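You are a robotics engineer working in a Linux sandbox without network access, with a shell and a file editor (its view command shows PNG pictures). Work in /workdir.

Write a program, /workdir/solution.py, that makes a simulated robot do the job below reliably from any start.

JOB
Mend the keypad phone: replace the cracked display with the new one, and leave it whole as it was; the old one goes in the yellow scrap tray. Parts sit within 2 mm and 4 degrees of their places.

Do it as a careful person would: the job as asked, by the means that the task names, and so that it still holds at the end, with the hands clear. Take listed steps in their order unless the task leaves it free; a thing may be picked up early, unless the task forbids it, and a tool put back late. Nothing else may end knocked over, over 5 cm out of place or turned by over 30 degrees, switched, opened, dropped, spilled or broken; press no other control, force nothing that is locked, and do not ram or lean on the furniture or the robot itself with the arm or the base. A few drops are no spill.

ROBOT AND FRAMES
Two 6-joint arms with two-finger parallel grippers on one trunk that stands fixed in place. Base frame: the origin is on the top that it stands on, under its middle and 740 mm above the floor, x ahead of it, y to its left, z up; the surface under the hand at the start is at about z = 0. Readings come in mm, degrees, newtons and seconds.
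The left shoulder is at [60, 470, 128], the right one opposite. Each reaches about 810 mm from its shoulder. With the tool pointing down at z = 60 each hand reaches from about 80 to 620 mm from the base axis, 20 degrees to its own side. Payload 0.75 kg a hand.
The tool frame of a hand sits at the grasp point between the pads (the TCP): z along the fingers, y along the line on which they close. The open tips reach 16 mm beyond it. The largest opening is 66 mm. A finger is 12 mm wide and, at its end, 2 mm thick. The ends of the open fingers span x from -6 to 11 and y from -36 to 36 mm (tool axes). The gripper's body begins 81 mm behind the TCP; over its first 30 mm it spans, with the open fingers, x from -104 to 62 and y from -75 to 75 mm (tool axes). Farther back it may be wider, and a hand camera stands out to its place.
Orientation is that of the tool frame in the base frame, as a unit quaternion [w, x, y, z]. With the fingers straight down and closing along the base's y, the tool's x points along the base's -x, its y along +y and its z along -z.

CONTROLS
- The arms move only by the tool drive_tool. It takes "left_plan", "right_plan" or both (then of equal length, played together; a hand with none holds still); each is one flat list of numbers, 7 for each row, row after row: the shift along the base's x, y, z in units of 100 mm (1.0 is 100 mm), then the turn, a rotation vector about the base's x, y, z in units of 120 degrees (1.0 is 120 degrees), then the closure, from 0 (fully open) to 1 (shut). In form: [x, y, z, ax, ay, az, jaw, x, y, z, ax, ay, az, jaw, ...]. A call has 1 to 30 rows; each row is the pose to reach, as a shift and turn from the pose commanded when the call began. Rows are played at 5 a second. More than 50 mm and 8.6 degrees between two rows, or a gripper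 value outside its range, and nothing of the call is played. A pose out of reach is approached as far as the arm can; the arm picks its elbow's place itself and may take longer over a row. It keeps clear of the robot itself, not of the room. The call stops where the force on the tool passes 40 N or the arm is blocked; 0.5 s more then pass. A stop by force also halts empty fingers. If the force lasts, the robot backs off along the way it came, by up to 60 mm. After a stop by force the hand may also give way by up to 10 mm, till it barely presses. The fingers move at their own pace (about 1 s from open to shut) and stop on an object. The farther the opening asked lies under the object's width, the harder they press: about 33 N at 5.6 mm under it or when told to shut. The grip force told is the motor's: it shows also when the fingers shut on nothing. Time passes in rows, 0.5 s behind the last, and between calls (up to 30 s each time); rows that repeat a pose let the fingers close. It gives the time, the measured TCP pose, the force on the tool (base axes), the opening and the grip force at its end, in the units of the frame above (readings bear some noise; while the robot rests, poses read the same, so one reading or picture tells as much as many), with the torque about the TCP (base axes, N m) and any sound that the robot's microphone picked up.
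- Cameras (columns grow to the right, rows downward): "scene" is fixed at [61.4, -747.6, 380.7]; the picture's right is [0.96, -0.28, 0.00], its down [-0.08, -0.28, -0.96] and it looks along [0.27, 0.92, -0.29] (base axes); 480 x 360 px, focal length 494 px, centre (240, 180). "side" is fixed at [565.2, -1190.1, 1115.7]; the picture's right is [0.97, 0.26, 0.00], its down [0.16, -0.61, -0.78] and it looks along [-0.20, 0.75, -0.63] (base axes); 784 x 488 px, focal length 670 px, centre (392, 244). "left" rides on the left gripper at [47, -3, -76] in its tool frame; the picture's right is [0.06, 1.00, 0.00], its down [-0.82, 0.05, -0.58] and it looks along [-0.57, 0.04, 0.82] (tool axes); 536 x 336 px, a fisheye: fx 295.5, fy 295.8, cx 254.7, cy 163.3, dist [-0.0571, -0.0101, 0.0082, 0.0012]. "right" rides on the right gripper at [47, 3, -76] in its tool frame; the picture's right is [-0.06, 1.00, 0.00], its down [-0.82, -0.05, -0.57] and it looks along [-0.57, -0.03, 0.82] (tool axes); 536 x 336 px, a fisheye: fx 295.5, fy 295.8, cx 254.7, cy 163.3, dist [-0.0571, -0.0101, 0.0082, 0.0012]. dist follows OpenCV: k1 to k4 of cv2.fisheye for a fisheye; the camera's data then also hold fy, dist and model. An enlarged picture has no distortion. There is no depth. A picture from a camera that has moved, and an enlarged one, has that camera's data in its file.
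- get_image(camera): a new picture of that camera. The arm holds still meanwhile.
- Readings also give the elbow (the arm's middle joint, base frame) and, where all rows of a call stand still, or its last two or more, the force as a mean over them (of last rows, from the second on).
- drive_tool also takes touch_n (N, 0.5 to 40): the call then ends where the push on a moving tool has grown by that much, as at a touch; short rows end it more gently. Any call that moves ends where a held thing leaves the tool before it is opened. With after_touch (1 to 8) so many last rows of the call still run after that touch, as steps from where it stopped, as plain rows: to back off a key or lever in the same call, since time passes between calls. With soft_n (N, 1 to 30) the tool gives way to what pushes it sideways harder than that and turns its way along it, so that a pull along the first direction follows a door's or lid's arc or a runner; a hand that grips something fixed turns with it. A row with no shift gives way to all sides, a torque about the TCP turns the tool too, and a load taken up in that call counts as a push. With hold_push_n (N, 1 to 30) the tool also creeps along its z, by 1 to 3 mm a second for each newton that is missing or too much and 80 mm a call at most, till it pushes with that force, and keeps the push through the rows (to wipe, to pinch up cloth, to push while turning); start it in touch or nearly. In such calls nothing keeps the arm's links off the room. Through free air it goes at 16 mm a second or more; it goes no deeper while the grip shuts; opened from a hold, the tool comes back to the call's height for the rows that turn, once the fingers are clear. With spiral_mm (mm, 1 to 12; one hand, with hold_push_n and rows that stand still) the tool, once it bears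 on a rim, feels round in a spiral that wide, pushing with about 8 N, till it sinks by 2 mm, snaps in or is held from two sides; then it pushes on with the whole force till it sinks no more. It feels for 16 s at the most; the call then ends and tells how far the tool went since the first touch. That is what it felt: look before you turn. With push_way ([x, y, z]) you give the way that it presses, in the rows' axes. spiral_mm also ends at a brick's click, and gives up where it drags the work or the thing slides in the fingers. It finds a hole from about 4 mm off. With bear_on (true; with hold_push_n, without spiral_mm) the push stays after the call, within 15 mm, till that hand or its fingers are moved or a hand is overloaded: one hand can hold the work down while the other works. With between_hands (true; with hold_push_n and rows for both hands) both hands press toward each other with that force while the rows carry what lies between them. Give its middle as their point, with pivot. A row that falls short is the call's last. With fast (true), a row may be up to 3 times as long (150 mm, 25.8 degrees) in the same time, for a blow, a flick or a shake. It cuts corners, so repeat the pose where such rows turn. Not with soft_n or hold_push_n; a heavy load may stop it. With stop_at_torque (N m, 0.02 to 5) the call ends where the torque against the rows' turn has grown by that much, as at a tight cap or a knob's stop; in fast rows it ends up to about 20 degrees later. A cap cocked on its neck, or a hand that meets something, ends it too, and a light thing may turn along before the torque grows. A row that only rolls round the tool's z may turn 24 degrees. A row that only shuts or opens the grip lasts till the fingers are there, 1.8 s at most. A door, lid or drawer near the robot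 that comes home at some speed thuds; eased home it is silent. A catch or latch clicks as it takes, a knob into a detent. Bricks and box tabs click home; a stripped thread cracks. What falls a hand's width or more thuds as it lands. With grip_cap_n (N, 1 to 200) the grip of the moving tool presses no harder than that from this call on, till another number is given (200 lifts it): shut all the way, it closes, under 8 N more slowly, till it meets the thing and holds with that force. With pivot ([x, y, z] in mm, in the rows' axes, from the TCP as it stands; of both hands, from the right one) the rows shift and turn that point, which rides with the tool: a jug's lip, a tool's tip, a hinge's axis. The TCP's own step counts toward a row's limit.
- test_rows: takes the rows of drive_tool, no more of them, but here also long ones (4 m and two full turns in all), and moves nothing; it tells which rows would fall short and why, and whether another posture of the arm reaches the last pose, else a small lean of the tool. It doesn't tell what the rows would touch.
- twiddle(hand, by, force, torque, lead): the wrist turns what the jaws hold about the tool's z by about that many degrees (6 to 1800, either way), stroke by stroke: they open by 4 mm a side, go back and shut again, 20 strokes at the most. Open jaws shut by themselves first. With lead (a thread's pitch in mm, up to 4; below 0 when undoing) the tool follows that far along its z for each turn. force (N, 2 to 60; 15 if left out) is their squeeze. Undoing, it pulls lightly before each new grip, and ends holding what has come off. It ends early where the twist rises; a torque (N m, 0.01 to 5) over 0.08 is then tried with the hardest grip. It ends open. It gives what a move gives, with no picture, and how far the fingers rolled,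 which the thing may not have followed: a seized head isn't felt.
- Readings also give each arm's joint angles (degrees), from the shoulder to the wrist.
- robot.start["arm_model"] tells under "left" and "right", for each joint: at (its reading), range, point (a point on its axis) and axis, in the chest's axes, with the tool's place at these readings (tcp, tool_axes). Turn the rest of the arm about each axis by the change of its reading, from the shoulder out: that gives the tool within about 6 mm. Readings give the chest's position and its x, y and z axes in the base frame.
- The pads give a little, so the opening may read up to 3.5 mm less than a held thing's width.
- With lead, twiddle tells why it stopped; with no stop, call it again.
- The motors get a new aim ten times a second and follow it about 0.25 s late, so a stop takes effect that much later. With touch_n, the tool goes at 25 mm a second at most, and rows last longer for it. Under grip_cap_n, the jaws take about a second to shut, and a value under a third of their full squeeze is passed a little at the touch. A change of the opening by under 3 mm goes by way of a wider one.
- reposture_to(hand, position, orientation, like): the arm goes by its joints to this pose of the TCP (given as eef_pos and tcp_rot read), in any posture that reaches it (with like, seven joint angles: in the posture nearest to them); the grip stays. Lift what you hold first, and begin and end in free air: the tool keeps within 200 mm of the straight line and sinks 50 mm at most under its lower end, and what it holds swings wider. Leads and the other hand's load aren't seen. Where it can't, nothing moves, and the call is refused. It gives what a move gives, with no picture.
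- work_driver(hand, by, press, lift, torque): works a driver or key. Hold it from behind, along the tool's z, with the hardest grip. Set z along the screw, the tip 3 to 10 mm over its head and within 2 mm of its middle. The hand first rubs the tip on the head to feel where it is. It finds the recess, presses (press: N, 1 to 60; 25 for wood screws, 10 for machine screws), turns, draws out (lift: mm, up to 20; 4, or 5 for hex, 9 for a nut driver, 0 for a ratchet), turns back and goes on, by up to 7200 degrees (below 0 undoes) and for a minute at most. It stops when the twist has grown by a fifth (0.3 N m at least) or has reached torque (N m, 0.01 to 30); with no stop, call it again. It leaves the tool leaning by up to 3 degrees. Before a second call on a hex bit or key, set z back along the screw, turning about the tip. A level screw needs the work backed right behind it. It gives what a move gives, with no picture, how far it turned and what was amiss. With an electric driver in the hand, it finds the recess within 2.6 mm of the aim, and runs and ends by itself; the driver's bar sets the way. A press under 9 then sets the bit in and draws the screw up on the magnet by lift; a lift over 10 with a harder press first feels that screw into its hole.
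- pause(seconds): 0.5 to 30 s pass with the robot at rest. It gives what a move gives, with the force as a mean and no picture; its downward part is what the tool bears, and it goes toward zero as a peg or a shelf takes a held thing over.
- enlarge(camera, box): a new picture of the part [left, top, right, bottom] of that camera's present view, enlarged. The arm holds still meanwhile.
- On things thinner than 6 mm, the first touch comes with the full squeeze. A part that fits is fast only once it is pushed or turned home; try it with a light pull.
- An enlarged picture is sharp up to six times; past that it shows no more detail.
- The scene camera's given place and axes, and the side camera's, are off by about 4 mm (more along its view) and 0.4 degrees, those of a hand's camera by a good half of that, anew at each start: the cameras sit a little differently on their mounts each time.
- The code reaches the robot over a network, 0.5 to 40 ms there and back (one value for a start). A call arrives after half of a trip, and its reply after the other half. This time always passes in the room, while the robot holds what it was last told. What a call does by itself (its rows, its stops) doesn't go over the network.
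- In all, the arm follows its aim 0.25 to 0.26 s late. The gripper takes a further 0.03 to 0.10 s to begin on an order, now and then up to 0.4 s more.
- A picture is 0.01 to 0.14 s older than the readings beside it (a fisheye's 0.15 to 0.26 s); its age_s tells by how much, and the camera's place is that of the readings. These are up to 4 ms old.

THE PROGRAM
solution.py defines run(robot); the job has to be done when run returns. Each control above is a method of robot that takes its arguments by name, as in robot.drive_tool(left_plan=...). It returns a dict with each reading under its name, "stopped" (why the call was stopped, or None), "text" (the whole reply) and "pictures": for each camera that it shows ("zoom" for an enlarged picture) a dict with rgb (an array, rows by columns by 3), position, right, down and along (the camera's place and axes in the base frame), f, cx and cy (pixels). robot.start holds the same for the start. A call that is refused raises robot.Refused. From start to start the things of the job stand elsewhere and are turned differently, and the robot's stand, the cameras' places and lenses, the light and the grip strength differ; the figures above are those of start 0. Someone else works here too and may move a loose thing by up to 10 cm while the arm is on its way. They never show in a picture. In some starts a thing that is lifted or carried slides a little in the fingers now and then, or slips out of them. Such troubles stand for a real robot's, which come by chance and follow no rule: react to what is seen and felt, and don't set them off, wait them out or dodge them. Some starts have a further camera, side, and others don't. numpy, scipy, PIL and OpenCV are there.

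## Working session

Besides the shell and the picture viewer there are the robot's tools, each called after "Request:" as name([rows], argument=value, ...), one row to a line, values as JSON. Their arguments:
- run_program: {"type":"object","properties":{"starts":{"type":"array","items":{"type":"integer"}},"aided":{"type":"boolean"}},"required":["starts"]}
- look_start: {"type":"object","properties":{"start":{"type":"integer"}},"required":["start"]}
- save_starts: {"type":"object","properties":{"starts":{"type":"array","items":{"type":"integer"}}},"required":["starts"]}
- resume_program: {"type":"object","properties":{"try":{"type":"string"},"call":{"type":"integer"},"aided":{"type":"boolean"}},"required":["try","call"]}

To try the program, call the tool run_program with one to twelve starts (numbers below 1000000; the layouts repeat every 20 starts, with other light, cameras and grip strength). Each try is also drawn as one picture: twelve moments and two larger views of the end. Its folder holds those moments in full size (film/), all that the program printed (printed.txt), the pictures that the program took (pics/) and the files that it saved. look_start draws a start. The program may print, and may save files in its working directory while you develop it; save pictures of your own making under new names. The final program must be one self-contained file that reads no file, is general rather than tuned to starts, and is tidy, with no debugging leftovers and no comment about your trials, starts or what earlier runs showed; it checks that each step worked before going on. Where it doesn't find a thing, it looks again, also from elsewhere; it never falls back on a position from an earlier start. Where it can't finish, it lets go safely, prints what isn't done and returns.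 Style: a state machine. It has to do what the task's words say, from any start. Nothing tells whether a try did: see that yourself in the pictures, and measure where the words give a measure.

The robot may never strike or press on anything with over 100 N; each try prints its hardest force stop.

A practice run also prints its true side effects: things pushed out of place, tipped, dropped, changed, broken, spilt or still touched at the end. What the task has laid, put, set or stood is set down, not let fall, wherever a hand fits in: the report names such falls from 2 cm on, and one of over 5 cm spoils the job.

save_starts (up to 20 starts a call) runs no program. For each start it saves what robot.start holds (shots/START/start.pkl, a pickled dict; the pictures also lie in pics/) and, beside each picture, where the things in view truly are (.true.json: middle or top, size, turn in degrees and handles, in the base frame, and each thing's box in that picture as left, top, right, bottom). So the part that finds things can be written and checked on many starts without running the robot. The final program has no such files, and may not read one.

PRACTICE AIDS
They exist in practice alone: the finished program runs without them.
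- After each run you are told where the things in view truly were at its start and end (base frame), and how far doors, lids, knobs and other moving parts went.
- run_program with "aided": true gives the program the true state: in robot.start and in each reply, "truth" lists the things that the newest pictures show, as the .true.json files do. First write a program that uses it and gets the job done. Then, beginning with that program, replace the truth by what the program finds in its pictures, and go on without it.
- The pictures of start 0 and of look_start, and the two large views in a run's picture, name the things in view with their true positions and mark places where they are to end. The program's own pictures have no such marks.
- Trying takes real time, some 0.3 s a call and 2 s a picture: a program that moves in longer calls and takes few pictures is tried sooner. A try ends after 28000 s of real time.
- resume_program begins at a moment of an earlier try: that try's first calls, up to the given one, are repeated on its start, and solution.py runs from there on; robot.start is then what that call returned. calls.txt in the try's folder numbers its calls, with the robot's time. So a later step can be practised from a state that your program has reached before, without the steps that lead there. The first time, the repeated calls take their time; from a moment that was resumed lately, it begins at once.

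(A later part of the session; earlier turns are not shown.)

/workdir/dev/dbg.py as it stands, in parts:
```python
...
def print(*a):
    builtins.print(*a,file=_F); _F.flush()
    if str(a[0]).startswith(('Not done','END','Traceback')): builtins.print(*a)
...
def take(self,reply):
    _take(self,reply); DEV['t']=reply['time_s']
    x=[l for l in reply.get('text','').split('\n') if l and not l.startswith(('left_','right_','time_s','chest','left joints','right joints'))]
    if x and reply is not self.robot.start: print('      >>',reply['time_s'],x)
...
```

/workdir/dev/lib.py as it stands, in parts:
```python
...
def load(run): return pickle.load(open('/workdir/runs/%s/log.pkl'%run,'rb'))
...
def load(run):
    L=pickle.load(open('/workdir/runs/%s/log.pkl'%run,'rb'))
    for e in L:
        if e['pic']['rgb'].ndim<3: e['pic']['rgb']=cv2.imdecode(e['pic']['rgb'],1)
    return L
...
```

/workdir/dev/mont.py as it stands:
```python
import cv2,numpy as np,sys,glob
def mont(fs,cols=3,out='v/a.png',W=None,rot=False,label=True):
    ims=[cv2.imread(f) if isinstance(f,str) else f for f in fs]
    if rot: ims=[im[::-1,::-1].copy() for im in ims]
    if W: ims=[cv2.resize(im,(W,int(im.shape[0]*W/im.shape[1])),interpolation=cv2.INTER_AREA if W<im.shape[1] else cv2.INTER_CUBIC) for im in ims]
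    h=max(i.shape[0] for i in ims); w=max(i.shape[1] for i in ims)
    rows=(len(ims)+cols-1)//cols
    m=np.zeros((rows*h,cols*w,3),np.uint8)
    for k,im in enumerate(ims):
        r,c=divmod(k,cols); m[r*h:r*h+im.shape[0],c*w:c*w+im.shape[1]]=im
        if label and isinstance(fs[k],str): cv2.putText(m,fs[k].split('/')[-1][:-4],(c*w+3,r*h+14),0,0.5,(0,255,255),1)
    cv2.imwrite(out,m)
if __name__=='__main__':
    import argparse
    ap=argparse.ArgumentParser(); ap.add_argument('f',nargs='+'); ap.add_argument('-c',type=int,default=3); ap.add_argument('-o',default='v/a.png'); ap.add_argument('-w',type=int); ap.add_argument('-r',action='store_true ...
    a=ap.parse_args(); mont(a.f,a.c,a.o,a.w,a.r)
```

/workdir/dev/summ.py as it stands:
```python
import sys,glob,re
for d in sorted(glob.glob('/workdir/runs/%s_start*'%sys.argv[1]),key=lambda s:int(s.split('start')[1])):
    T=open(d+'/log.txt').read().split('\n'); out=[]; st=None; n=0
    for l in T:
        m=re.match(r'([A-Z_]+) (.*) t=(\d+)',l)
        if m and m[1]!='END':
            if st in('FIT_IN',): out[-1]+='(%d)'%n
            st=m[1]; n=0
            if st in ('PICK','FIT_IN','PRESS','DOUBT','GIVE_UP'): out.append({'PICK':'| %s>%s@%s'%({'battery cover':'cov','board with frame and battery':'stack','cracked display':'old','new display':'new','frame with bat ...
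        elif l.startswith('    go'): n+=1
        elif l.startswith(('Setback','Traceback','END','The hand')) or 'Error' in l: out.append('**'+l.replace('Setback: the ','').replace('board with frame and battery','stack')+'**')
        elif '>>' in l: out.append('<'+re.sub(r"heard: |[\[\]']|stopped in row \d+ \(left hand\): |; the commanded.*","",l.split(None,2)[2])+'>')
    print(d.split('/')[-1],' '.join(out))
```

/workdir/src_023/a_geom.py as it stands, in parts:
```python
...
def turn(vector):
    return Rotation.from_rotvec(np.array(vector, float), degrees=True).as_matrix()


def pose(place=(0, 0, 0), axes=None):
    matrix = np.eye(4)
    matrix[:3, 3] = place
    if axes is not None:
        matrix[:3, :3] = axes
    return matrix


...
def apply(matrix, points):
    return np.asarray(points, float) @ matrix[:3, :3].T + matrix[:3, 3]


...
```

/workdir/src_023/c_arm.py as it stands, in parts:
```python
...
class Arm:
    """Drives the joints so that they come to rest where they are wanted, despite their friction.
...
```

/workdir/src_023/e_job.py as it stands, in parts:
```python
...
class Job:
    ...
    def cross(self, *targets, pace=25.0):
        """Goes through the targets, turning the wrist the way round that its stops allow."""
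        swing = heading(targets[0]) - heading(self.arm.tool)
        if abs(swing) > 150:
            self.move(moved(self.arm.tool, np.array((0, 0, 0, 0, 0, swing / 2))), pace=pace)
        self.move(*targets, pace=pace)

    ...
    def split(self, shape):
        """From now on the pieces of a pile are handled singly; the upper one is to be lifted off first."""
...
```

Request:
run_program(starts=[22,23,27,31,34,35,37,39,46,54], aided=true)

```text
start 22: the program ran to its end; ended at 365 s after 204 calls; force stops 0; side effects: none; picture: runs/025_start22/film.png
truly, at the start (base frame, mm): new display middle [283.0, 270.0, 14.0], turned -90.0 degrees; battery cover middle [313.0, 80.0, 29.0], turned -90.0 degrees; yellow scrap tray top [418.0, 295.0, 4.0], turned 90.0 degrees; chip shield middle [385.0, -451.0, 15.0], turned -90.0 degrees; port board middle [329.0, -451.0, 15.0], turned -90.0 degrees; speaker cover middle [453.0, -451.0, 9.0], turned -90.0 degrees; zoom camera middle [385.0, -393.0, 15.0], turned -90.0 degrees; camera bezel middle [441.0, -393.0, 15.0], turned -90.0 degrees; vibration motor middle [329.0, -393.0, 15.0], turned -90.0 degrees; small parts board middle [366.0, -393.0, 7.0], turned -90.0 degrees; selfie camera middle [273.0, -451.0, 15.0], turned -90.0 degrees; wide camera middle [385.0, -335.0, 15.0], turned -90.0 degrees; earpiece middle [273.0, -393.0, 15.0], turned -90.0 degrees; card reader middle [441.0, -335.0, 15.0], turned -90.0 degrees; loudspeaker middle [329.0, -335.0, 15.0], turned -90.0 degrees; headphone socket middle [273.0, -335.0, 16.0], turned -90.0 degrees
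truly, at the end (base frame, mm): new display middle [313.0, 106.0, 24.0], turned -90.0 degrees; front shell middle [313.0, 80.0, 24.0], turned -90.0 degrees; battery cover middle [313.0, 80.0, 29.0], turned -90.0 degrees; cracked display middle [428.0, 300.0, 6.0], turned -90.0 degrees; yellow scrap tray top [420.0, 295.0, 4.0], turned 90.0 degrees; scrap tray middle [420.0, 295.0, 12.0], turned -90.0 degrees; loudspeaker middle [329.0, -335.0, 15.0], turned -90.0 degrees; headphone socket middle [273.0, -335.0, 16.0], turned -90.0 degrees; wide camera middle [385.0, -335.0, 15.0], turned -90.0 degrees; vibration motor middle [329.0, -393.0, 15.0], turned -90.0 degrees; leaflet middle [608.0, 137.0, 133.0], turned -84.0 degrees; earpiece middle [273.0, -393.0, 15.0], turned -90.0 degrees; zoom camera middle [385.0, -393.0, 15.0], turned -90.0 degrees; small parts board middle [366.0, -393.0, 7.0], turned -90.0 degrees; card reader middle [441.0, -335.0, 15.0], turned -90.0 degrees; port board middle [329.0, -451.0, 15.0], turned -90.0 degrees
END t=365 steps left 0, pictures 55

start 23: the program ran to its end; ended at 365 s after 226 calls; force stops 0; side effects: none; picture: runs/025_start23/film.png
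truly, at the start (base frame, mm): new display middle [233.0, 270.0, 14.0], turned -90.0 degrees; front shell middle [263.0, 80.0, 24.0], turned -90.0 degrees; battery cover middle [263.0, 80.0, 29.0], turned -90.0 degrees; yellow scrap tray top [368.0, 295.0, 4.0], turned 90.0 degrees; speaker cover middle [403.0, -451.0, 9.0], turned -90.0 degrees; chip shield middle [335.0, -451.0, 15.0], turned -90.0 degrees; camera bezel middle [391.0, -393.0, 15.0], turned -90.0 degrees; zoom camera middle [335.0, -393.0, 15.0], turned -90.0 degrees; port board middle [279.0, -451.0, 15.0], turned -90.0 degrees; small parts board middle [316.0, -393.0, 7.0], turned -90.0 degrees; card reader middle [391.0, -335.0, 15.0], turned -90.0 degrees; vibration motor middle [279.0, -393.0, 15.0], turned -90.0 degrees; wide camera middle [335.0, -335.0, 15.0], turned -90.0 degrees; selfie camera middle [223.0, -451.0, 15.0], turned -90.0 degrees; loudspeaker middle [279.0, -335.0, 15.0], turned -90.0 degrees; earpiece middle [223.0, -393.0, 15.0], turned -90.0 degrees
truly, at the end (base frame, mm): new display middle [263.0, 106.0, 24.0], turned -90.0 degrees; front shell middle [263.0, 80.0, 24.0], turned -90.0 degrees; battery cover middle [263.0, 80.0, 29.0], turned -90.0 degrees; cracked display middle [367.0, 297.0, 6.0], turned -90.0 degrees; yellow scrap tray top [368.0, 295.0, 4.0], turned 90.0 degrees; scrap tray middle [368.0, 295.0, 12.0], turned -90.0 degrees; wide camera middle [335.0, -335.0, 15.0], turned -90.0 degrees; loudspeaker middle [279.0, -335.0, 15.0], turned -90.0 degrees; zoom camera middle [335.0, -393.0, 15.0], turned -90.0 degrees; card reader middle [391.0, -335.0, 15.0], turned -90.0 degrees; vibration motor middle [279.0, -393.0, 15.0], turned -90.0 degrees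; headphone socket middle [223.0, -335.0, 16.0], turned -90.0 degrees; camera bezel middle [391.0, -393.0, 15.0], turned -90.0 degrees; small parts board middle [316.0, -393.0, 7.0], turned -90.0 degrees; earpiece middle [223.0, -393.0, 15.0], turned -90.0 degrees; chip shield middle [335.0, -451.0, 15.0], turned -90.0 degrees
END t=365 steps left 0, pictures 66

start 27: the program ran to its end; ended at 369 s after 223 calls; force stops 0; side effects: none; picture: runs/025_start27/film.png
truly, at the start (base frame, mm): new display middle [183.0, 220.0, 14.0], turned -85.0 degrees; front shell middle [213.0, 30.0, 24.0], turned -90.0 degrees; battery cover middle [213.0, 30.0, 29.0], turned -90.0 degrees; yellow scrap tray top [318.0, 245.0, 4.0], turned 90.0 degrees; camera bezel middle [341.0, -443.0, 15.0], turned -90.0 degrees; speaker cover middle [353.0, -501.0, 9.0], turned -90.0 degrees; card reader middle [341.0, -385.0, 15.0], turned -90.0 degrees; zoom camera middle [285.0, -443.0, 15.0], turned -90.0 degrees; chip shield middle [285.0, -501.0, 15.0], turned -90.0 degrees; wide camera middle [285.0, -385.0, 15.0], turned -90.0 degrees; small parts board middle [266.0, -443.0, 7.0], turned -90.0 degrees; vibration motor middle [229.0, -443.0, 15.0], turned -90.0 degrees; port board middle [229.0, -501.0, 15.0], turned -90.0 degrees; loudspeaker middle [229.0, -385.0, 15.0], turned -90.0 degrees; leaflet middle [539.0, -670.0, 133.0], turned -90.0 degrees; earpiece middle [173.0, -443.0, 15.0], turned -90.0 degrees
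truly, at the end (base frame, mm): new display middle [213.0, 56.0, 24.0], turned -90.0 degrees; front shell middle [213.0, 30.0, 24.0], turned -90.0 degrees; battery cover middle [213.0, 30.0, 29.0], turned -90.0 degrees; cracked display middle [325.0, 245.0, 6.0], turned -90.0 degrees; yellow scrap tray top [322.0, 245.0, 4.0], turned 90.0 degrees; scrap tray middle [322.0, 245.0, 12.0], turned -90.0 degrees; card reader middle [341.0, -385.0, 15.0], turned -90.0 degrees; wide camera middle [285.0, -385.0, 15.0], turned -90.0 degrees; leaflet middle [501.0, 59.0, 133.0], turned -89.0 degrees; loudspeaker middle [229.0, -385.0, 15.0], turned -90.0 degrees; camera bezel middle [341.0, -443.0, 15.0], turned -90.0 degrees; zoom camera middle [285.0, -443.0, 15.0], turned -90.0 degrees; vibration motor middle [229.0, -443.0, 15.0], turned -90.0 degrees; small parts board middle [266.0, -443.0, 7.0], turned -90.0 degrees; headphone socket middle [173.0, -385.0, 16.0], turned -90.0 degrees; chip shield middle [285.0, -501.0, 15.0], turned -90.0 degrees
END t=369 steps left 0, pictures 67

start 31: the program ran to its end; ended at 341 s after 198 calls; force stops 0; side effects: none; picture: runs/025_start31/film.png
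truly, at the start (base frame, mm): new display middle [233.0, 170.0, 14.0], turned -90.0 degrees; front shell middle [263.0, -20.0, 24.0], turned -90.0 degrees; battery cover middle [263.0, -20.0, 29.0], turned -90.0 degrees; yellow scrap tray top [368.0, 195.0, 4.0], turned 90.0 degrees; scrap tray middle [368.0, 195.0, 12.0], turned -90.0 degrees; leaflet middle [553.0, -67.0, 133.0], turned -85.0 degrees; loudspeaker middle [279.0, -435.0, 15.0], turned -90.0 degrees; headphone socket middle [223.0, -435.0, 16.0], turned -90.0 degrees; wide camera middle [335.0, -435.0, 15.0], turned -90.0 degrees
truly, at the end (base frame, mm): new display middle [263.0, 6.0, 24.0], turned -90.0 degrees; front shell middle [263.0, -20.0, 24.0], turned -90.0 degrees; battery cover middle [263.0, -20.0, 29.0], turned -90.0 degrees; cracked display middle [378.0, 195.0, 6.0], turned -90.0 degrees; yellow scrap tray top [368.0, 195.0, 4.0], turned 90.0 degrees; scrap tray middle [368.0, 195.0, 12.0], turned -90.0 degrees; wide camera middle [335.0, -435.0, 15.0], turned -90.0 degrees; loudspeaker middle [279.0, -435.0, 15.0], turned -90.0 degrees; card reader middle [391.0, -435.0, 15.0], turned -90.0 degrees; headphone socket middle [223.0, -435.0, 16.0], turned -90.0 degrees; zoom camera middle [335.0, -493.0, 15.0], turned -90.0 degrees; vibration motor middle [279.0, -493.0, 15.0], turned -90.0 degrees; camera bezel middle [391.0, -493.0, 15.0], turned -90.0 degrees; small parts board middle [316.0, -493.0, 7.0], turned -90.0 degrees; earpiece middle [223.0, -493.0, 15.0], turned -90.0 degrees; leaflet middle [553.0, -67.0, 133.0], turned -85.0 degrees
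END t=341 steps left 0, pictures 54

start 34: the program ran to its end; ended at 497 s after 309 calls; force stops 0; side effects: none; picture: runs/025_start34/film.png
truly, at the start (base frame, mm): new display middle [233.0, 170.0, 14.0], turned -90.0 degrees; front shell middle [263.0, -20.0, 24.0], turned -90.0 degrees; battery cover middle [263.0, -20.0, 29.0], turned -90.0 degrees; yellow scrap tray top [368.0, 195.0, 4.0], turned 90.0 degrees; scrap tray middle [368.0, 195.0, 12.0], turned -90.0 degrees; leaflet middle [581.0, 83.0, 133.0], turned -85.0 degrees; loudspeaker middle [279.0, -435.0, 15.0], turned -90.0 degrees; wide camera middle [335.0, -435.0, 15.0], turned -90.0 degrees
truly, at the end (base frame, mm): new display middle [263.0, 6.0, 24.0], turned -90.0 degrees; front shell middle [263.0, -20.0, 24.0], turned -90.0 degrees; battery cover middle [263.0, -20.0, 29.0], turned -90.0 degrees; cracked display middle [365.0, 200.0, 6.0], turned -89.0 degrees; yellow scrap tray top [368.0, 195.0, 4.0], turned 90.0 degrees; scrap tray middle [368.0, 195.0, 12.0], turned -90.0 degrees; leaflet middle [581.0, 83.0, 133.0], turned -85.0 degrees; wide camera middle [335.0, -435.0, 15.0], turned -90.0 degrees; loudspeaker middle [279.0, -435.0, 15.0], turned -90.0 degrees; card reader middle [391.0, -435.0, 15.0], turned -90.0 degrees; headphone socket middle [223.0, -435.0, 16.0], turned -90.0 degrees; zoom camera middle [335.0, -493.0, 15.0], turned -90.0 degrees; vibration motor middle [279.0, -493.0, 15.0], turned -90.0 degrees; camera bezel middle [391.0, -493.0, 15.0], turned -90.0 degrees; small parts board middle [316.0, -493.0, 7.0], turned -90.0 degrees; earpiece middle [223.0, -493.0, 15.0], turned -90.0 degrees
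END t=497 steps left 0, pictures 90

start 35: the program ran to its end; ended at 1455 s after 843 calls; force stops 4, the hardest at 46 N; side effects: none; picture: runs/025_start35/film.png
truly, at the start (base frame, mm): new display middle [233.0, 170.0, 14.0], turned -90.0 degrees; front shell middle [263.0, -20.0, 24.0], turned -90.0 degrees; battery cover middle [263.0, -20.0, 29.0], turned -90.0 degrees; yellow scrap tray top [338.0, 136.0, 4.0], turned -13.0 degrees; scrap tray middle [338.0, 136.0, 12.0], turned 167.0 degrees; leaflet middle [566.0, -107.0, 133.0], turned -91.0 degrees; wide camera middle [335.0, -435.0, 15.0], turned -90.0 degrees; card reader middle [391.0, -435.0, 15.0], turned -90.0 degrees; loudspeaker middle [279.0, -435.0, 15.0], turned -90.0 degrees; headphone socket middle [223.0, -435.0, 16.0], turned -90.0 degrees
truly, at the end (base frame, mm): new display middle [360.0, -15.0, 7.0], turned -141.0 degrees; keypad middle [321.0, -47.0, 13.0], turned -141.0 degrees; circuit board middle [343.0, -27.0, 16.0], turned -137.0 degrees; block battery middle [158.0, -19.0, 3.0], turned 0.0 degrees; front shell middle [340.0, -32.0, 11.0], turned -141.0 degrees; battery frame middle [327.0, -54.0, 6.0], turned -134.0 degrees; battery cover middle [161.0, 43.0, 7.0], turned 2.0 degrees; cracked display middle [339.0, 136.0, 6.0], turned -90.0 degrees; yellow scrap tray top [338.0, 136.0, 4.0], turned -13.0 degrees; scrap tray middle [338.0, 136.0, 12.0], turned 167.0 degrees; wide camera middle [335.0, -435.0, 15.0], turned -90.0 degrees; loudspeaker middle [279.0, -435.0, 15.0], turned -90.0 degrees; card reader middle [391.0, -435.0, 15.0], turned -90.0 degrees; headphone socket middle [223.0, -435.0, 16.0], turned -90.0 degrees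; zoom camera middle [335.0, -493.0, 15.0], turned -90.0 degrees; vibration motor middle [279.0, -493.0, 15.0], turned -90.0 degrees
Not done: the circuit board is not fitted.
Not done: the battery frame is not fitted.
Not done: the battery is not fitted.
Not done: the battery cover is not fitted.
END t=1454 steps left 4, pictures 248

start 37: the program ran to its end; ended at 312 s after 177 calls; force stops 0; side effects: none; picture: runs/025_start37/film.png
truly, at the start (base frame, mm): new display middle [233.0, 170.0, 14.0], turned -90.0 degrees; front shell middle [263.0, -20.0, 24.0], turned -90.0 degrees; battery cover middle [263.0, -20.0, 29.0], turned -90.0 degrees; yellow scrap tray top [368.0, 195.0, 4.0], turned 90.0 degrees; scrap tray middle [368.0, 195.0, 12.0], turned -90.0 degrees; leaflet middle [576.0, -78.0, 133.0], turned -85.0 degrees; wide camera middle [335.0, -435.0, 15.0], turned -90.0 degrees; loudspeaker middle [279.0, -435.0, 15.0], turned -90.0 degrees; card reader middle [391.0, -435.0, 15.0], turned -90.0 degrees; headphone socket middle [223.0, -435.0, 16.0], turned -90.0 degrees; zoom camera middle [335.0, -493.0, 15.0], turned -90.0 degrees; vibration motor middle [279.0, -493.0, 15.0], turned -90.0 degrees; camera bezel middle [391.0, -493.0, 15.0], turned -90.0 degrees; small parts board middle [316.0, -493.0, 7.0], turned -90.0 degrees; earpiece middle [223.0, -493.0, 15.0], turned -90.0 degrees
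truly, at the end (base frame, mm): new display middle [263.0, 6.0, 24.0], turned -90.0 degrees; front shell middle [263.0, -20.0, 24.0], turned -90.0 degrees; battery cover middle [263.0, -20.0, 29.0], turned -90.0 degrees; cracked display middle [370.0, 194.0, 6.0], turned -90.0 degrees; yellow scrap tray top [368.0, 195.0, 4.0], turned 90.0 degrees; scrap tray middle [368.0, 195.0, 12.0], turned -90.0 degrees; wide camera middle [335.0, -435.0, 15.0], turned -90.0 degrees; loudspeaker middle [279.0, -435.0, 15.0], turned -90.0 degrees; card reader middle [391.0, -435.0, 15.0], turned -90.0 degrees; headphone socket middle [223.0, -435.0, 16.0], turned -90.0 degrees; zoom camera middle [335.0, -493.0, 15.0], turned -90.0 degrees; vibration motor middle [279.0, -493.0, 15.0], turned -90.0 degrees; camera bezel middle [391.0, -493.0, 15.0], turned -90.0 degrees; small parts board middle [316.0, -493.0, 7.0], turned -90.0 degrees; earpiece middle [223.0, -493.0, 15.0], turned -90.0 degrees; chip shield middle [335.0, -551.0, 15.0], turned -90.0 degrees
END t=312 steps left 0, pictures 47

start 39: the program ran to its end; ended at 1134 s after 402 calls; force stops 0; side effects: none; picture: runs/025_start39/film.png
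truly, at the start (base frame, mm): new display middle [233.0, 170.0, 14.0], turned -90.0 degrees; front shell middle [263.0, -20.0, 24.0], turned -90.0 degrees; battery cover middle [263.0, -20.0, 29.0], turned -90.0 degrees; yellow scrap tray top [368.0, 195.0, 4.0], turned 90.0 degrees; leaflet middle [564.0, -70.0, 133.0], turned -83.0 degrees; scrap tray middle [368.0, 195.0, 12.0], turned -90.0 degrees; wide camera middle [335.0, -435.0, 15.0], turned -90.0 degrees; loudspeaker middle [279.0, -435.0, 15.0], turned -90.0 degrees; card reader middle [391.0, -435.0, 15.0], turned -90.0 degrees; headphone socket middle [223.0, -435.0, 16.0], turned -90.0 degrees; zoom camera middle [335.0, -493.0, 15.0], turned -90.0 degrees
truly, at the end (base frame, mm): new display middle [263.0, 6.0, 24.0], turned -90.0 degrees; keypad middle [263.0, -45.0, 24.0], turned -90.0 degrees; circuit board middle [263.0, -20.0, 29.0], turned -90.0 degrees; block battery middle [263.0, -40.0, 31.0], turned -90.0 degrees; front shell middle [263.0, -20.0, 24.0], turned -90.0 degrees; battery frame middle [263.0, -37.0, 30.0], turned -90.0 degrees; battery cover middle [148.0, 29.0, 24.0], turned -2.0 degrees; cracked display middle [376.0, 191.0, 6.0], turned -90.0 degrees; yellow scrap tray top [369.0, 195.0, 4.0], turned 90.0 degrees; wide camera middle [335.0, -435.0, 15.0], turned -90.0 degrees; loudspeaker middle [279.0, -435.0, 15.0], turned -90.0 degrees; card reader middle [391.0, -435.0, 15.0], turned -90.0 degrees; headphone socket middle [223.0, -435.0, 16.0], turned -90.0 degrees; scrap tray middle [369.0, 195.0, 12.0], turned -90.0 degrees; zoom camera middle [335.0, -493.0, 15.0], turned -90.0 degrees; vibration motor middle [279.0, -493.0, 15.0], turned -90.0 degrees
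Not done: the battery cover is not fitted.
END t=1134 steps left 1, pictures 142

start 46: the program ran to its end; ended at 329 s after 187 calls; force stops 0; side effects: none; picture: runs/025_start46/film.png
truly, at the start (base frame, mm): new display middle [233.0, 170.0, 14.0], turned -90.0 degrees; front shell middle [263.0, -20.0, 24.0], turned -90.0 degrees; battery cover middle [263.0, -20.0, 29.0], turned -90.0 degrees; yellow scrap tray top [368.0, 195.0, 4.0], turned 90.0 degrees; scrap tray middle [368.0, 195.0, 12.0], turned -90.0 degrees; leaflet middle [566.0, 39.0, 133.0], turned -85.0 degrees; wide camera middle [335.0, -435.0, 15.0], turned -90.0 degrees; card reader middle [391.0, -435.0, 15.0], turned -90.0 degrees; loudspeaker middle [279.0, -435.0, 15.0], turned -90.0 degrees; headphone socket middle [223.0, -435.0, 16.0], turned -90.0 degrees
truly, at the end (base frame, mm): new display middle [263.0, 6.0, 24.0], turned -90.0 degrees; front shell middle [263.0, -20.0, 24.0], turned -90.0 degrees; battery cover middle [263.0, -20.0, 29.0], turned -90.0 degrees; cracked display middle [369.0, 192.0, 6.0], turned -90.0 degrees; yellow scrap tray top [368.0, 195.0, 4.0], turned 90.0 degrees; scrap tray middle [368.0, 195.0, 12.0], turned -90.0 degrees; leaflet middle [566.0, 39.0, 133.0], turned -85.0 degrees; wide camera middle [335.0, -435.0, 15.0], turned -90.0 degrees; loudspeaker middle [279.0, -435.0, 15.0], turned -90.0 degrees; card reader middle [391.0, -435.0, 15.0], turned -90.0 degrees; headphone socket middle [223.0, -435.0, 16.0], turned -90.0 degrees; zoom camera middle [335.0, -493.0, 15.0], turned -90.0 degrees; vibration motor middle [279.0, -493.0, 15.0], turned -90.0 degrees; camera bezel middle [391.0, -493.0,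 15.0], turned -90.0 degrees; small parts board middle [316.0, -493.0, 7.0], turned -90.0 degrees; earpiece middle [223.0, -493.0, 15.0], turned -90.0 degrees
END t=329 steps left 0, pictures 49

start 54: the program ran to its end; ended at 1211 s after 726 calls; force stops 0; side effects: none; picture: runs/025_start54/film.png
truly, at the start (base frame, mm): new display middle [233.0, 170.0, 14.0], turned -90.0 degrees; front shell middle [263.0, -20.0, 24.0], turned -90.0 degrees; battery cover middle [263.0, -20.0, 29.0], turned -90.0 degrees; yellow scrap tray top [368.0, 195.0, 4.0], turned 90.0 degrees; scrap tray middle [368.0, 195.0, 12.0], turned -90.0 degrees; leaflet middle [581.0, 83.0, 133.0], turned -85.0 degrees; wide camera middle [335.0, -435.0, 15.0], turned -90.0 degrees; card reader middle [391.0, -435.0, 15.0], turned -90.0 degrees; loudspeaker middle [279.0, -435.0, 15.0], turned -90.0 degrees; headphone socket middle [223.0, -435.0, 16.0], turned -90.0 degrees; zoom camera middle [335.0, -493.0, 15.0], turned -90.0 degrees; camera bezel middle [391.0, -493.0, 15.0], turned -90.0 degrees; vibration motor middle [279.0, -493.0, 15.0], turned -90.0 degrees; small parts board middle [316.0, -493.0, 7.0], turned -90.0 degrees
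truly, at the end (base frame, mm): new display middle [153.0, -37.0, 6.0], turned -14.0 degrees; keypad middle [202.0, -50.0, 9.0], turned -14.0 degrees; circuit board middle [177.0, -44.0, 13.0], turned -14.0 degrees; block battery middle [373.0, -24.0, 4.0], turned 1.0 degrees; front shell middle [178.0, -43.0, 8.0], turned -15.0 degrees; battery frame middle [371.0, -24.0, 2.0], turned 1.0 degrees; battery cover middle [155.0, 58.0, 7.0], turned 3.0 degrees; cracked display middle [364.0, 198.0, 6.0], turned -89.0 degrees; yellow scrap tray top [367.0, 195.0, 4.0], turned 90.0 degrees; leaflet middle [581.0, 83.0, 133.0], turned -85.0 degrees; scrap tray middle [367.0, 195.0, 12.0], turned -90.0 degrees; wide camera middle [335.0, -435.0, 15.0], turned -90.0 degrees; loudspeaker middle [279.0, -435.0, 15.0], turned -90.0 degrees; card reader middle [391.0, -435.0, 15.0], turned -90.0 degrees; headphone socket middle [223.0, -435.0, 16.0], turned -90.0 degrees; zoom camera middle [335.0, -493.0, 15.0], turned -90.0 degrees
Not done: the circuit board is not fitted.
Not done: the battery frame is not fitted.
Not done: the battery is not fitted.
Not done: the battery cover is not fitted.
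END t=1211 steps left 4, pictures 205
```

```bash
cd /workdir; python dev/summ.py 025 | cut -c1-1800
```

```text
025_start22 **jig could not be measured** | cov>a@60 <pop> | stack>a@108 <pop> | old>s@168 | new>h@212 fit_in(5) | stack>h@256 fit_in <snap>(6) | cov>h@301 fit_in(9) <snap> **END t=365 steps left 0, pictures 55**
025_start23 | cov>a@30 <pop> | stack>a@74 <pop> | old>s@132 | new>h@176 fit_in(10) | stack>h@224 fit_in(4) <snap> | cov>h@272 fit_in <snap>(23) **END t=365 steps left 0, pictures 66**
025_start27 | cov>a@30 <pop> | stack>a@78 <pop> | old>s@141 | new>h@190 fit_in(4) | stack>h@228 fit_in(4) <snap> | cov>h@275 fit_in <snap>(26) **END t=369 steps left 0, pictures 67**
025_start31 | cov>a@35 <pop> | stack>a@89 <pop> | old>s@143 | new>h@189 fit_in(4) | stack>h@231 fit_in <snap>(6) | cov>h@276 fit_in <snap>(10) **END t=341 steps left 0, pictures 54**
025_start34 | cov>a@31 <pop> | stack>a@81 <pop> | old>s@135 | new>h@182 fit_in(16) | stack>h@244 fit_in(7) <snap> | cov>h@292 fit_in <pop>(15) <snap> press **catch of the battery cover did not take** | cov>a@389 <pop> | cov>h@428 fit_in <snap> <snap>(15) **END t=497 steps left 0, pictures 90**
025_start35 | cov>a@35 <pop> | stack>a@81 <pop> | old>s@148 | new>h@192 fit_in(7) | stack>h@240 fit_in <snap>(5) | cov>h@288 fit_in <pop>(15) press **catch of the battery cover did not take** | cov>a@393 <pop> | cov>h@436 fit_in(9) <snap> press **catch of the battery cover did not take** | cov>a@522 <pop> doubt press <snap> | cov>h@594 fit_in <pop> <snap> <pop> **battery cover did not go into its seat**(47) <pop> | cov>h@764 fit_in <stops so far: 1, the arm was blocked> **arm was stopped: stopped in row 24 (left hand): the arm was blocked; the commanded pose is now the measured one**(6) <stops so far: 1> <stops so far: 1>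 <stops so far: 1> <stops so far: 1> <stops so far: 1> <stops so far: 1> <stops so far: 1> <stops so far: 1> <stops so far: 1> <stops so far: 1> <stops so far: 1> <stops so far: 1> <stops so far: 1> | cov>h@837 <stops so far: 1> <stops so far: 1> <stops so far: 1> <stops so far: 1> <stops so far: 1> <stops so far: 1> <stops so far: 1> <stops so far: 1> fit_in <stops so far: 1> <stops so far: 1> <stops so far: 1> <stops so far: 1> <stops so far: 1> <stops so far: 1> <stops so far: 1> <stops so far: 1> <stops so far: 1> <stops so far: 1> <stops so far: 1> <stops so far: 1> <stops so far: 1> <stops so far: 1> <stops so far: 1> <stops so far: 1> <stops so far: 2, the hardest at 40 N, the force on the tool passed its limit at 40 N (the readings are from after the stop)> **arm was stopped: stopped in row 14 (left hand): the force on the tool passed its limit at 40 N (the readings are from after the stop); the commanded pose is now the measured one**(16) <stops so far: 2, the hardest at 40 N> <stops so far: 2, the hardest at 40 N> **Setback: a place is out of the arm's reach** <stops so far: 2, the hardest at 40 N> <stops so far: 2, the hardest at 40 N> <stops
025_start37 | cov>a@33 <pop> | stack>a@79 <pop> | old>s@140 | new>h@185 fit_in(4) | stack>h@218 fit_in <snap>(4) | cov>h@259 fit_in(6) <snap> **END t=312 steps left 0, pictures 47**
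025_start39 | cov>a@34 <pop> | stack>a@85 <pop> | old>s@150 | new>h@200 fit_in(4) | stack>h@235 fit_in <snap>(8) | cov>h@291 **fingers did not get down beside the battery cover** **battery cover could not be measured** **battery cover could not be measured** **battery cover could not be measured** **battery cover could not be measured** **battery cover could not be measured** **battery cover could not be measured** **battery cover could not be measured** **battery cover could not be measured** **battery cover could not be measured** **battery cover could not be measured** **battery cover could not be measured** **battery cover could not be measured** **battery cover could not be measured** **battery cover could not be measured** give_up **END t=1134 steps left 1, pictures 142**
025_start46 | cov>a@33 <pop> | stack>a@84 <pop> | old>s@140 | new>h@184 fit_in(4) | stack>h@224 fit_in(4) <snap> | cov>h@273 fit_in(8) <snap> **END t=329 steps left 0, pictures 49**
025_start54 | cov>a@32 <pop> | stack>a@78 <pop> | old>s@133 | new>h@184 fit_in(7) | stack>h@223 fit_in <snap>(5) | pack>a@289 **fingers did not close on the frame with battery** | pack>a@317 <pop> | board>h@392 fit_in(5) | pack>h@434 **fingers did not close on the frame with battery** | pack>h@458 fit_in <snap>(4) | cov>h@501 fit_in <pop>(8) <snap> press **catch of the battery cover did not take** | cov>a@582 <pop> | cov>h@622 fit_in <snap> **battery cover did not go into its seat**(47) <pop, pop> doubt | pack>h@792 **fingers did not close on the frame with battery** | pack>h@818 **fingers did not close on the frame with battery** | pack>h@841 **fingers did not close on the frame with battery** | pack>h@866 **fingers did not close on the frame with battery** | pack>h@897 **fingers did not close on the frame with battery**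 | pack>h@919 fit_in(34) **frame with battery does not lie in its place** | pack>h@1035 fit_in(4) press **catch of the frame with battery did not take** | pack>a@1108 doubt | batt>a@1157 **Setback: a place is out of the arm's reach** | batt>a@1174 **Setback: a place is out of the arm's reach** | batt>a@1191 **Setback: a place is out of the arm's reach** | batt>a@1208 **Setback: a place is out of the arm's reach** give_up **The hand could not be withdrawn: a place is out of the arm's reach** **END t=1211 steps left 4, pictures 205**
```

```bash
cd /workdir && sed -i 's/if l and not l.startswith((/if l and not l.startswith(("stops so far",/' dev/dbg.py; awk '/^PICK battery cover home t=292/,/^PICK battery cover aside t=389/' runs/025_start34/log.txt | cut -c1-190 | head -120
```

```text
PICK battery cover home t=292 err [ 4.7   1.66 -0.19 -0.36  3.44 -0.15]
    go 295.4 [-106.58   66.58   58.  ] miss [-1.16  1.39 -2.61  0.28 -0.05 -0.33] F [-1.9  2.7  0.2] w 56.9
    go 297.5 [-106.58   66.58   20.19] miss [1.94 0.59 0.51 0.29 0.07 0.24] F [0.3 0.3 0.8] w 56.9
      #51 battery c n148 s1.00 at [-107.25   69.37   -0.16   -0.19    0.1    90.15]
    go 299.9 [-107.25   69.38    4.84] miss [ 1.29  0.13 -0.93 -0.23 -0.07 -0.29] F [0.5 0.2 2.3] w 56.9
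    go 302.0 [-107.26   69.42   16.84] miss [ 1.6  -1.11 -0.23 -0.1  -0.07  0.05] F [ 0.9  0.5 -3. ] w 56.9
    go 304.1 [-107.25   69.38    4.84] miss [ 0.79 -0.87  0.07 -0.33 -0.18  0.17] F [-0.2 -0.4  0.4] w 56.9
    go 308.1 [-107.15   68.51   24.61] miss [-0.5   0.2  -0.4  -0.23  0.12 -0.22] F [-0.4 -0.4 -1.6] w 46.8
      #52 battery c n128 s1.00 at [-108.48   68.62   19.45   -0.32    0.57   89.93]
      T: new display [0, 26, 24] y0 t0; circuit board [0, 0, 29] y0 t0; battery frame [0, -18, 30] y0 t0; battery cover [-106, 72, 27] y91 t0; scrap tray [105, 215, 12] y0 t0
FIT_IN battery cover home t=308 err [ 4.7   1.66 -0.19 -0.36  3.44 -0.15]
    go 310.3 [-107.7    68.59   45.77] miss [ 0.56 -0.1   0.53  0.01  0.05  0.1 ] F [ 0.4 -0.3 -2.7] w 46.8
    go 317.7 [-0.03 -0.78 45.77] miss [ 0.6   1.29 -3.77  0.24  2.2  -0.3 ] F [-2.2  5.6 -0.6] w 46.8
    go 319.6 [-0.03 -0.78 39.77] miss [ 7.    2.79 -0.67  0.08 -0.06  0.52] F [ 2.9 -5.8 -0.5] w 46.8
      #53 battery c n128 s1.00 at [ 6.89  3.02 34.35  0.05 -0.06  0.52]
      #53 jig* n42 s1.00 at [-0.06 -0.47 -0.52  0.05  0.19 -0.08]
      >> 322.2 ['heard: pop']
    go 322.2 [-0.03 -0.79 30.26] miss [ 6.39  1.74  7.89 -0.65 -0.41  0.7 ] F [1.2 0.  7.1] w 46.8
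      #54 battery c n128 s1.00 at [ 6.44  1.69 33.33 -0.65 -0.44  0.69]
      #54 jig* n41 s1.00 at [-0.43 -1.14 -0.82 -0.17  0.2   0.06]
    go 324.7 [-3.93 -2.92 34.95] miss [ 1.35  0.43  0.84 -0.27 -0.21  0.24] F [-1.3  4.6  0.8] w 46.8
      #55 battery c n128 s1.00 at [-2.5  -1.76 31.04 -0.28 -0.14 -0.27]
      #55 jig* n65 s1.00 at [ 0.79  0.24  1.12 -0.09 -0.14  0.06]
    go 326.5 [-1.37 -1.29 30.68] miss [-1.06 -1.14  2.78 -0.17 -0.24  0.  ] F [-0.1 -1.8  7.8] w 46.8
      #56 battery c n129 s1.00 at [-2.29 -1.7  28.74 -0.   -0.13 -0.23]
      #56 jig* n71 s0.97 at [ 0.04  0.6   0.2   0.12 -0.27  0.01]
    go 328.4 [ 0.37  0.5  29.32] miss [ 1.02 -0.58  4.07 -0.36 -0.21  0.05] F [ 2.  -4.3  0.1] w 46.8
      #57 battery c n129 s1.00 at [ 1.49  0.67 28.66 -0.04 -0.08  0.02]
      #57 jig* n70 s0.97 at [-0.14  0.21 -0.13  0.04 -0.11 -0.07]
    go 330.2 [-0.97  0.12 29.55] miss [ 2.42 -0.11  3.87 -0.64 -0.17  0.37] F [ 2.1 -1.6  8.4] w 46.8
      #58 battery c n129 s1.00 at [ 1.49  0.72 28.67 -0.17  0.    0.27]
      #58 jig* n72 s0.97 at [-0.09  0.08  0.13 -0.07 -0.06 -0.01]
    go 332.2 [-2.24 -0.37 29.3 ] miss [ 3.66 -0.01  3.98 -0.57 -0.12  0.35] F [0.4 0.2 7.6] w 46.8
      #59 battery c n129 s1.00 at [ 1.44  0.4  28.53 -0.07  0.06  0.03]
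      #59 jig* n70 s0.96 at [ 0.02 -0.3  -0.01  0.03  0.08 -0.05]
    go 334.2 [-3.34 -0.94 29.31] miss [ 4.19  0.67  4.09 -0.27 -0.2   0.86] F [-0.7  5.   1.9] w 46.8
      #60 battery c n129 s1.00 at [ 0.83  0.63 28.69  0.24  0.03  0.48]
      #60 jig* n69 s0.95 at [ 0.01  0.21 -0.03  0.03  0.1   0.05]
    go 336.5 [-0.02 -0.84 49.19] miss [ 0.39  1.04 -2.19 -0.05 -0.17  0.19] F [-0.7  0.7 -2.5] w 46.8
    go 338.4 [-0.02 -0.84 39.69] miss [-0.21  1.34  0.11  0.11 -0.01  0.02] F [ 0.9 -1.1  2. ] w 46.8
      #61 battery c n129 s1.00 at [-0.24  1.36 35.09  0.1  -0.04  0.02]
      #61 jig* n67 s1.00 at [-0.08 -0.35 -0.07 -0.03 -0.13  0.03]
    go 340.8 [-0.02 -0.83 30.22] miss [-0.5   2.05  3.35  0.22  0.18  0.39] F [-2.3  5.7  5.5] w 46.8
      #62 battery c n129 s1.00 at [-0.67  2.11 28.91  0.17  0.25  0.4 ]
      #62 jig* n67 s1.00 at [-0.12 -0.12  0.22 -0.06 -0.02 -0.1 ]
    go 342.8 [ 0.44 -2.59 29.41] miss [-0.34  1.39  0.23  0.25 -0.14  0.  ] F [-2.7  6.5  1. ] w 46.8
      #63 battery c n129 s1.00 at [ 0.14 -0.29 24.99  0.21 -0.15 -0.38]
      #63 jig* n65 s1.00 at [ 0.26  0.24 -0.17  0.11 -0.06 -0.02]
    go 344.5 [ 0.5  -2.2  25.88] miss [-0.45  1.15  1.64  0.08  0.17  0.22] F [0.1 0.8 4.1] w 46.8
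      #64 battery c n129 s1.00 at [-0.04 -0.2  22.87  0.04  0.19  0.13]
      #64 jig* n70 s0.97 at [-0.24  0.31 -0.01  0.02  0.09  0.01]
PUSH battery cover home t=344 err [ 4.85  2.12 -0.03 -0.34  3.56 -0.04]
      >> 346.3 ['heard: snap']
    go 346.3 [ 0.16 -1.34 21.54] miss [ 0.3   0.5   5.1  -0.08  0.08  0.  ] F [-1.3  2.2  9.5] w 46.8
    go 348.2 [ 0.16 -1.34 17.54] miss [ 0.1   0.6   9.2  -0.49 -0.16  0.02] F [-0.6  2.4 14.3] w 46.8
    go 350.3 [ 0.16 -1.34 13.54] miss [ 0.1   0.6  13.2  -0.73 -0.23  0.11] F [-3.8  8.7 15.6] w 46.8
    go 354.1 [-0.37 -0.46 38.04] miss [ 0.    1.4  -3.    0.41  0.07  0.07] F [-0.9  1.3 -2. ] w 61.6
CHECK battery cover home t=354 err [ 4.85  2.12 -0.03 -0.34  3.56 -0.04]
    go 357.6 [ 0.42  0.83 58.  ] miss [ 0.2   0.2  -2.24  0.08 -0.08 -0.08] F [-1.3 -0.3 -2.2] w 65.9
    go 359.7 [ 0.18 37.84 68.02] miss [ 1.72 -1.44  0.95 -0.14 -0.09 -0.05] F [ 0.9 -5.6  0.4] w 65.9
      #65 jig* n211 s0.95 at [-0.1   0.72  0.18 -0.06  0.07  0.13]
      #65 battery c n179 s0.99 at [-0.05 -0.16 21.81  0.04 -0.02  0.16]
      T: new display [0, 26, 24] y0 t0; battery cover [0, 0, 29] y0 t0; scrap tray [105, 215, 12] y0 t0
FINISH battery cover home t=360 err [ 4.89  1.31 -0.17 -0.28  3.49 -0.17]
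PRESS battery cover home t=360 err [ 4.89  1.31 -0.17 -0.28  3.49 -0.17]
    go 366.9 [ 0. -0. 58.] miss [-0.49  1.67 -1.27  0.26 -0.    0.61] F [-1.7  5.1 -0.3] w 0.0
    go 368.7 [ 0. -0. 46.] miss [-0.49  1.27 -2.07  0.39 -0.01 -0.29] F [0.7 0.6 0.6] w 0.0
    go 370.8 [ 0. -0. 31.] miss [ 0.11  0.97  4.53 -0.09 -0.16 -0.11] F [-0.6  0.6 11.2] w 0.0
    go 372.7 [ 0. -0. 26.] miss [ 0.11  0.97  9.53 -0.17 -0.24 -0.11] F [-0.4  2.6 15.1] w 0.0
    go 375.0 [ 0. -0. 20.] miss [ 0.11  0.97 15.63 -0.41 -0.32  0.06] F [-2.2  8.  19. ] w 0.0
    go 377.7 [ 0. -0. 14.] miss [ 0.11  1.07 21.63 -0.91 -0.47 -0.09] F [-4.1  9.2 23.9] w 0.0
    go 380.2 [ 0. -0. 61.] miss [ 0.31 -1.03  4.73 -0.5  -0.07 -0.1 ] F [-0.9  2.6 -2. ] w 0.0
Setback: the catch of the battery cover did not take
PLAN battery cover home t=380 err [ 4.89  1.31 -0.17 -0.28  3.49 -0.17]
FIND_GOAL battery cover aside t=380 err [ 4.89  1.31 -0.17 -0.28  3.49 -0.17]
    go 385.5 [-45. 135. 190.] miss [ 2.63 -1.83  5.83 -0.81 -0.39  0.24] F [ 1.9 -4.8  1.7] w 65.9
      #66 jig* n223 s0.98 at [0.99 3.42 4.38 0.56 0.22 0.88]
FIND_PART battery cover aside t=386 err [ 4.89  1.31 -0.17 -0.28  3.49 -0.17]
    go 389.0 [-0.16 37.84 67.81] miss [-2.5   3.34 -4.68  0.65  0.4  -0.3 ] F [-2.5  5.6  0.2] w 65.9
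      #67 jig* n216 s0.97 at [-0.24 -0.15  0.17  0.    0.11 -0.18]
      #67 battery c n179 s0.99 at [-0.08 -0.1  21.91  0.11  0.03  0.18]
      T: new display [0, 26, 24] y0 t0; battery cover [0, 0, 29] y0 t0; scrap tray [105, 215, 12] y0 t0
PICK battery cover aside t=389 err [ 4.87  1.45 -0.35 -0.29  3.38  0.01]
```

```bash
cd /workdir && cat > dev/sag.py <<'E'
exec(open('/workdir/dev/lib.py').read())
import glob
S=pickle.load(open(sorted(glob.glob('shots/*/start.pkl'))[0],'rb'))
class R: start=S
arm=Arm(R,'left')
def frames(q):
    chain, axes, pivots, chains = np.eye(4), [], [], []
    for axis, pivot, spin in zip(arm.axes, arm.pivots, turn(arm.axes * (q - arm.zero)[:, None])):
        axes.append(chain[:3, :3] @ axis); pivots.append(apply(chain, pivot))
        chain = chain @ pose(pivot - spin @ pivot, spin); chains.append(chain)
    return np.array(axes),np.array(pivots),chain@arm.home
def feats(q):
    a,p,T=frames(q); out=[]
    for j in range(6):
        lev=lambda v: -np.cross(v,(0,0,1))@a[j]/100
        out.append([lev(T[:3,3]-p[j]),lev(100*T[:3,0]),lev(100*T[:3,1]),lev(100*T[:3,2]),lev(p[2]-p[j]) if j<2 else 0,lev(p[3]-p[j]) if j<3 else 0])
    return np.array(out)
D={}
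for pat in sys.argv[1:]:
  for d in sorted(glob.glob('runs/%s_start*/joints.npy'%pat)):
    J=np.load(d)
    if len(J)>20: D[d.split('/')[1]]=J[:150]
E
cat > /tmp/a.py <<'E'
exec(open('/workdir/dev/sag.py').read())
print(arm.pivots,arm.axes,arm.zero)
ims=[]
for j in range(6):
    ser=[]
    for name,J in D.items():
        q,aim,d=J[:,:6],J[:,6:12],J[:,12:18]; ok=d[:,j]!=0
        F=np.array([feats(x)[j] for x in q])
        cols={0:[],1:[0,1,4],2:[0,1],3:[1,2,3],4:[1,2,3],5:[1,2]}[j]
        A=np.c_[np.ones(len(q)),-d[:,j],F[:,cols]][ok]; y=(q-aim)[ok,j]
        c=np.linalg.lstsq(A,y,rcond=1e-3)[0]; c0=np.linalg.lstsq(A[:,:2],y,rcond=None)[0]
        print(j,name,ok.sum(),c,'rms %.2f  (const %.2f)'%((y-A@c).std(),(y-A[:,:2]@c0).std()))
E
python /tmp/a.py 025
```

```text
[[ 60.  470.1  80.1]
 [ 60.  470.1 128.1]
 [116.9 423.4 425. ]
 [271.4 296.6 418.5]
 [348.6 233.2 415.2]
 [346.9 234.3 310.5]] [[ 0.    0.   -1.  ]
 [ 0.63  0.77  0.  ]
 [ 0.63  0.77  0.  ]
 [-0.77  0.63  0.03]
 [ 0.63  0.77 -0.  ]
 [ 0.02 -0.01  1.  ]] [39.39  2.69 89.19  0.1  89.25 39.16]
0 025_start22 41 [-0.26  0.28] rms 0.43  (const 0.43)
0 025_start23 35 [-0.2   0.37] rms 0.40  (const 0.40)
0 025_start27 37 [-0.13  0.33] rms 0.35  (const 0.35)
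0 025_start31 35 [-0.32  0.24] rms 0.47  (const 0.47)
0 025_start34 43 [-0.27  0.32] rms 0.47  (const 0.47)
0 025_start35 87 [0.46 0.55] rms 1.76  (const 1.76)
0 025_start37 34 [-0.31  0.31] rms 0.41  (const 0.41)
0 025_start39 119 [-0.39  0.25] rms 0.37  (const 0.37)
0 025_start46 34 [-0.33  0.31] rms 0.37  (const 0.37)
0 025_start54 93 [-0.01  0.39] rms 0.44  (const 0.44)
1 025_start22 51 [-3.39  0.54  1.22  0.02 -1.02] rms 0.25  (const 0.35)
1 025_start23 53 [-1.69  0.54  0.61 -0.26 -0.55] rms 0.16  (const 0.23)
1 025_start27 52 [-2.1   0.54  0.86  0.36 -0.73] rms 0.16  (const 0.26)
1 025_start31 53 [-3.36  0.7   1.17 -0.3  -1.09] rms 0.22  (const 0.35)
1 025_start34 70 [-2.42  0.71  0.64 -0.85 -0.52] rms 0.18  (const 0.40)
1 025_start35 141 [-8.15  0.77  2.25 -1.59 -2.16] rms 1.40  (const 1.69)
1 025_start37 47 [-1.56  0.72  0.49 -0.47 -0.34] rms 0.17  (const 0.28)
1 025_start39 139 [-6.3   0.65  2.5   0.72 -2.46] rms 0.52  (const 0.70)
1 025_start46 49 [-2.23  0.81  0.71 -0.75 -0.62] rms 0.25  (const 0.39)
1 025_start54 128 [-0.68  0.74  0.17  0.05  0.08] rms 0.28  (const 0.31)
2 025_start22 53 [ 2.66  0.35 -0.84  0.  ] rms 0.43  (const 0.45)
2 025_start23 50 [ 1.22  0.34 -0.17  0.25] rms 0.33  (const 0.34)
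2 025_start27 51 [ 0.37  0.44 -0.02 -0.44] rms 0.33  (const 0.36)
2 025_start31 51 [ 1.37  0.35 -0.33  0.43] rms 0.47  (const 0.50)
2 025_start34 71 [ 2.36  0.45 -0.29  1.38] rms 0.49  (const 0.66)
2 025_start35 140 [11.26  0.56 -3.33  0.76] rms 1.47  (const 1.70)
2 025_start37 44 [0.81 0.48 0.   0.61] rms 0.43  (const 0.46)
2 025_start39 130 [ 4.96  0.29 -1.94 -1.07] rms 0.80  (const 0.96)
2 025_start46 48 [ 2.6   0.59 -0.56  1.11] rms 0.54  (const 0.65)
2 025_start54 142 [-0.14  0.38  0.2  -0.17] rms 0.53  (const 0.53)
3 025_start22 30 [ 0.02  0.13  1.14  0.64 -0.51] rms 0.16  (const 0.86)
3 025_start23 34 [-0.05  0.18  1.1   0.63  2.93] rms 0.18  (const 0.74)
3 025_start27 29 [-0.08  0.1   1.1   0.46  1.77] rms 0.25  (const 0.71)
3 025_start31 30 [-0.01  0.17  1.23  0.86 -1.13] rms 0.20  (const 1.03)
3 025_start34 39 [0.28 0.14 1.33 0.34 3.15] rms 0.19  (const 0.90)
3 025_start35 74 [ 0.87  0.36  0.63 -0.23 -8.54] rms 1.53  (const 1.83)
3 025_start37 23 [ 0.21  0.1   1.23  0.33 -2.01] rms 0.19  (const 0.72)
3 025_start39 99 [0.05 0.1  0.84 1.03 1.83] rms 0.15  (const 0.72)
3 025_start46 23 [ 0.06  0.12  0.88  0.9  -0.09] rms 0.21  (const 0.63)
3 025_start54 75 [-0.03  0.16  1.32  0.62 -0.31] rms 0.19  (const 1.04)
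4 025_start22 51 [ 0.96  0.1   1.    0.84 -0.7 ] rms 0.24  (const 0.53)
4 025_start23 49 [ 0.93  0.08  1.22  0.8  -4.3 ] rms 0.25  (const 0.42)
4 025_start27 53 [ 1.09  0.08  1.56  0.53 -1.18] rms 0.26  (const 0.42)
4 025_start31 52 [ 1.48  0.03  1.42  1.23 -3.49] rms 0.25  (const 0.56)
4 025_start34 66 [ 1.19 -0.01  1.18  1.49 -4.77] rms 0.24  (const 0.67)
4 025_start35 140 [ 1.76  0.11  2.14  2.17 -3.03] rms 1.01  (const 1.35)
4 025_start37 48 [1.22 0.08 1.5  1.18 1.51] rms 0.19  (const 0.52)
4 025_start39 132 [ 1.17  0.02  1.19  1.25 -1.13] rms 0.31  (const 1.09)
4 025_start46 51 [ 1.51  0.04  1.47  1.59 -1.13] rms 0.28  (const 0.78)
4 025_start54 136 [1.67 0.08 2.31 1.22 1.09] rms 0.28  (const 0.53)
5 025_start22 43 [ -0.83   0.24 -17.5   10.33] rms 0.34  (const 0.74)
5 025_start23 43 [-0.46  0.21 -5.76 20.27] rms 0.35  (const 0.73)
5 025_start27 43 [  0.04   0.45  -0.49 -20.46] rms 0.42  (const 0.64)
5 025_start31 41 [ -0.6    0.29 -26.44 -13.9 ] rms 0.52  (const 0.79)
5 025_start34 56 [-0.63  0.21 -4.74 15.12] rms 0.39  (const 0.78)
5 025_start35 112 [-0.88  0.4  -7.93 -0.34] rms 1.45  (const 1.49)
5 025_start37 42 [ -0.22   0.43   1.48 -18.81] rms 0.60  (const 0.64)
5 025_start39 131 [ 0.21  0.37  9.8  -6.22] rms 0.40  (const 0.57)
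5 025_start46 40 [-0.61  0.3   4.44 23.09] rms 0.49  (const 0.58)
5 025_start54 110 [-0.29  0.24 -3.62  7.21] rms 0.51  (const 0.78)
```

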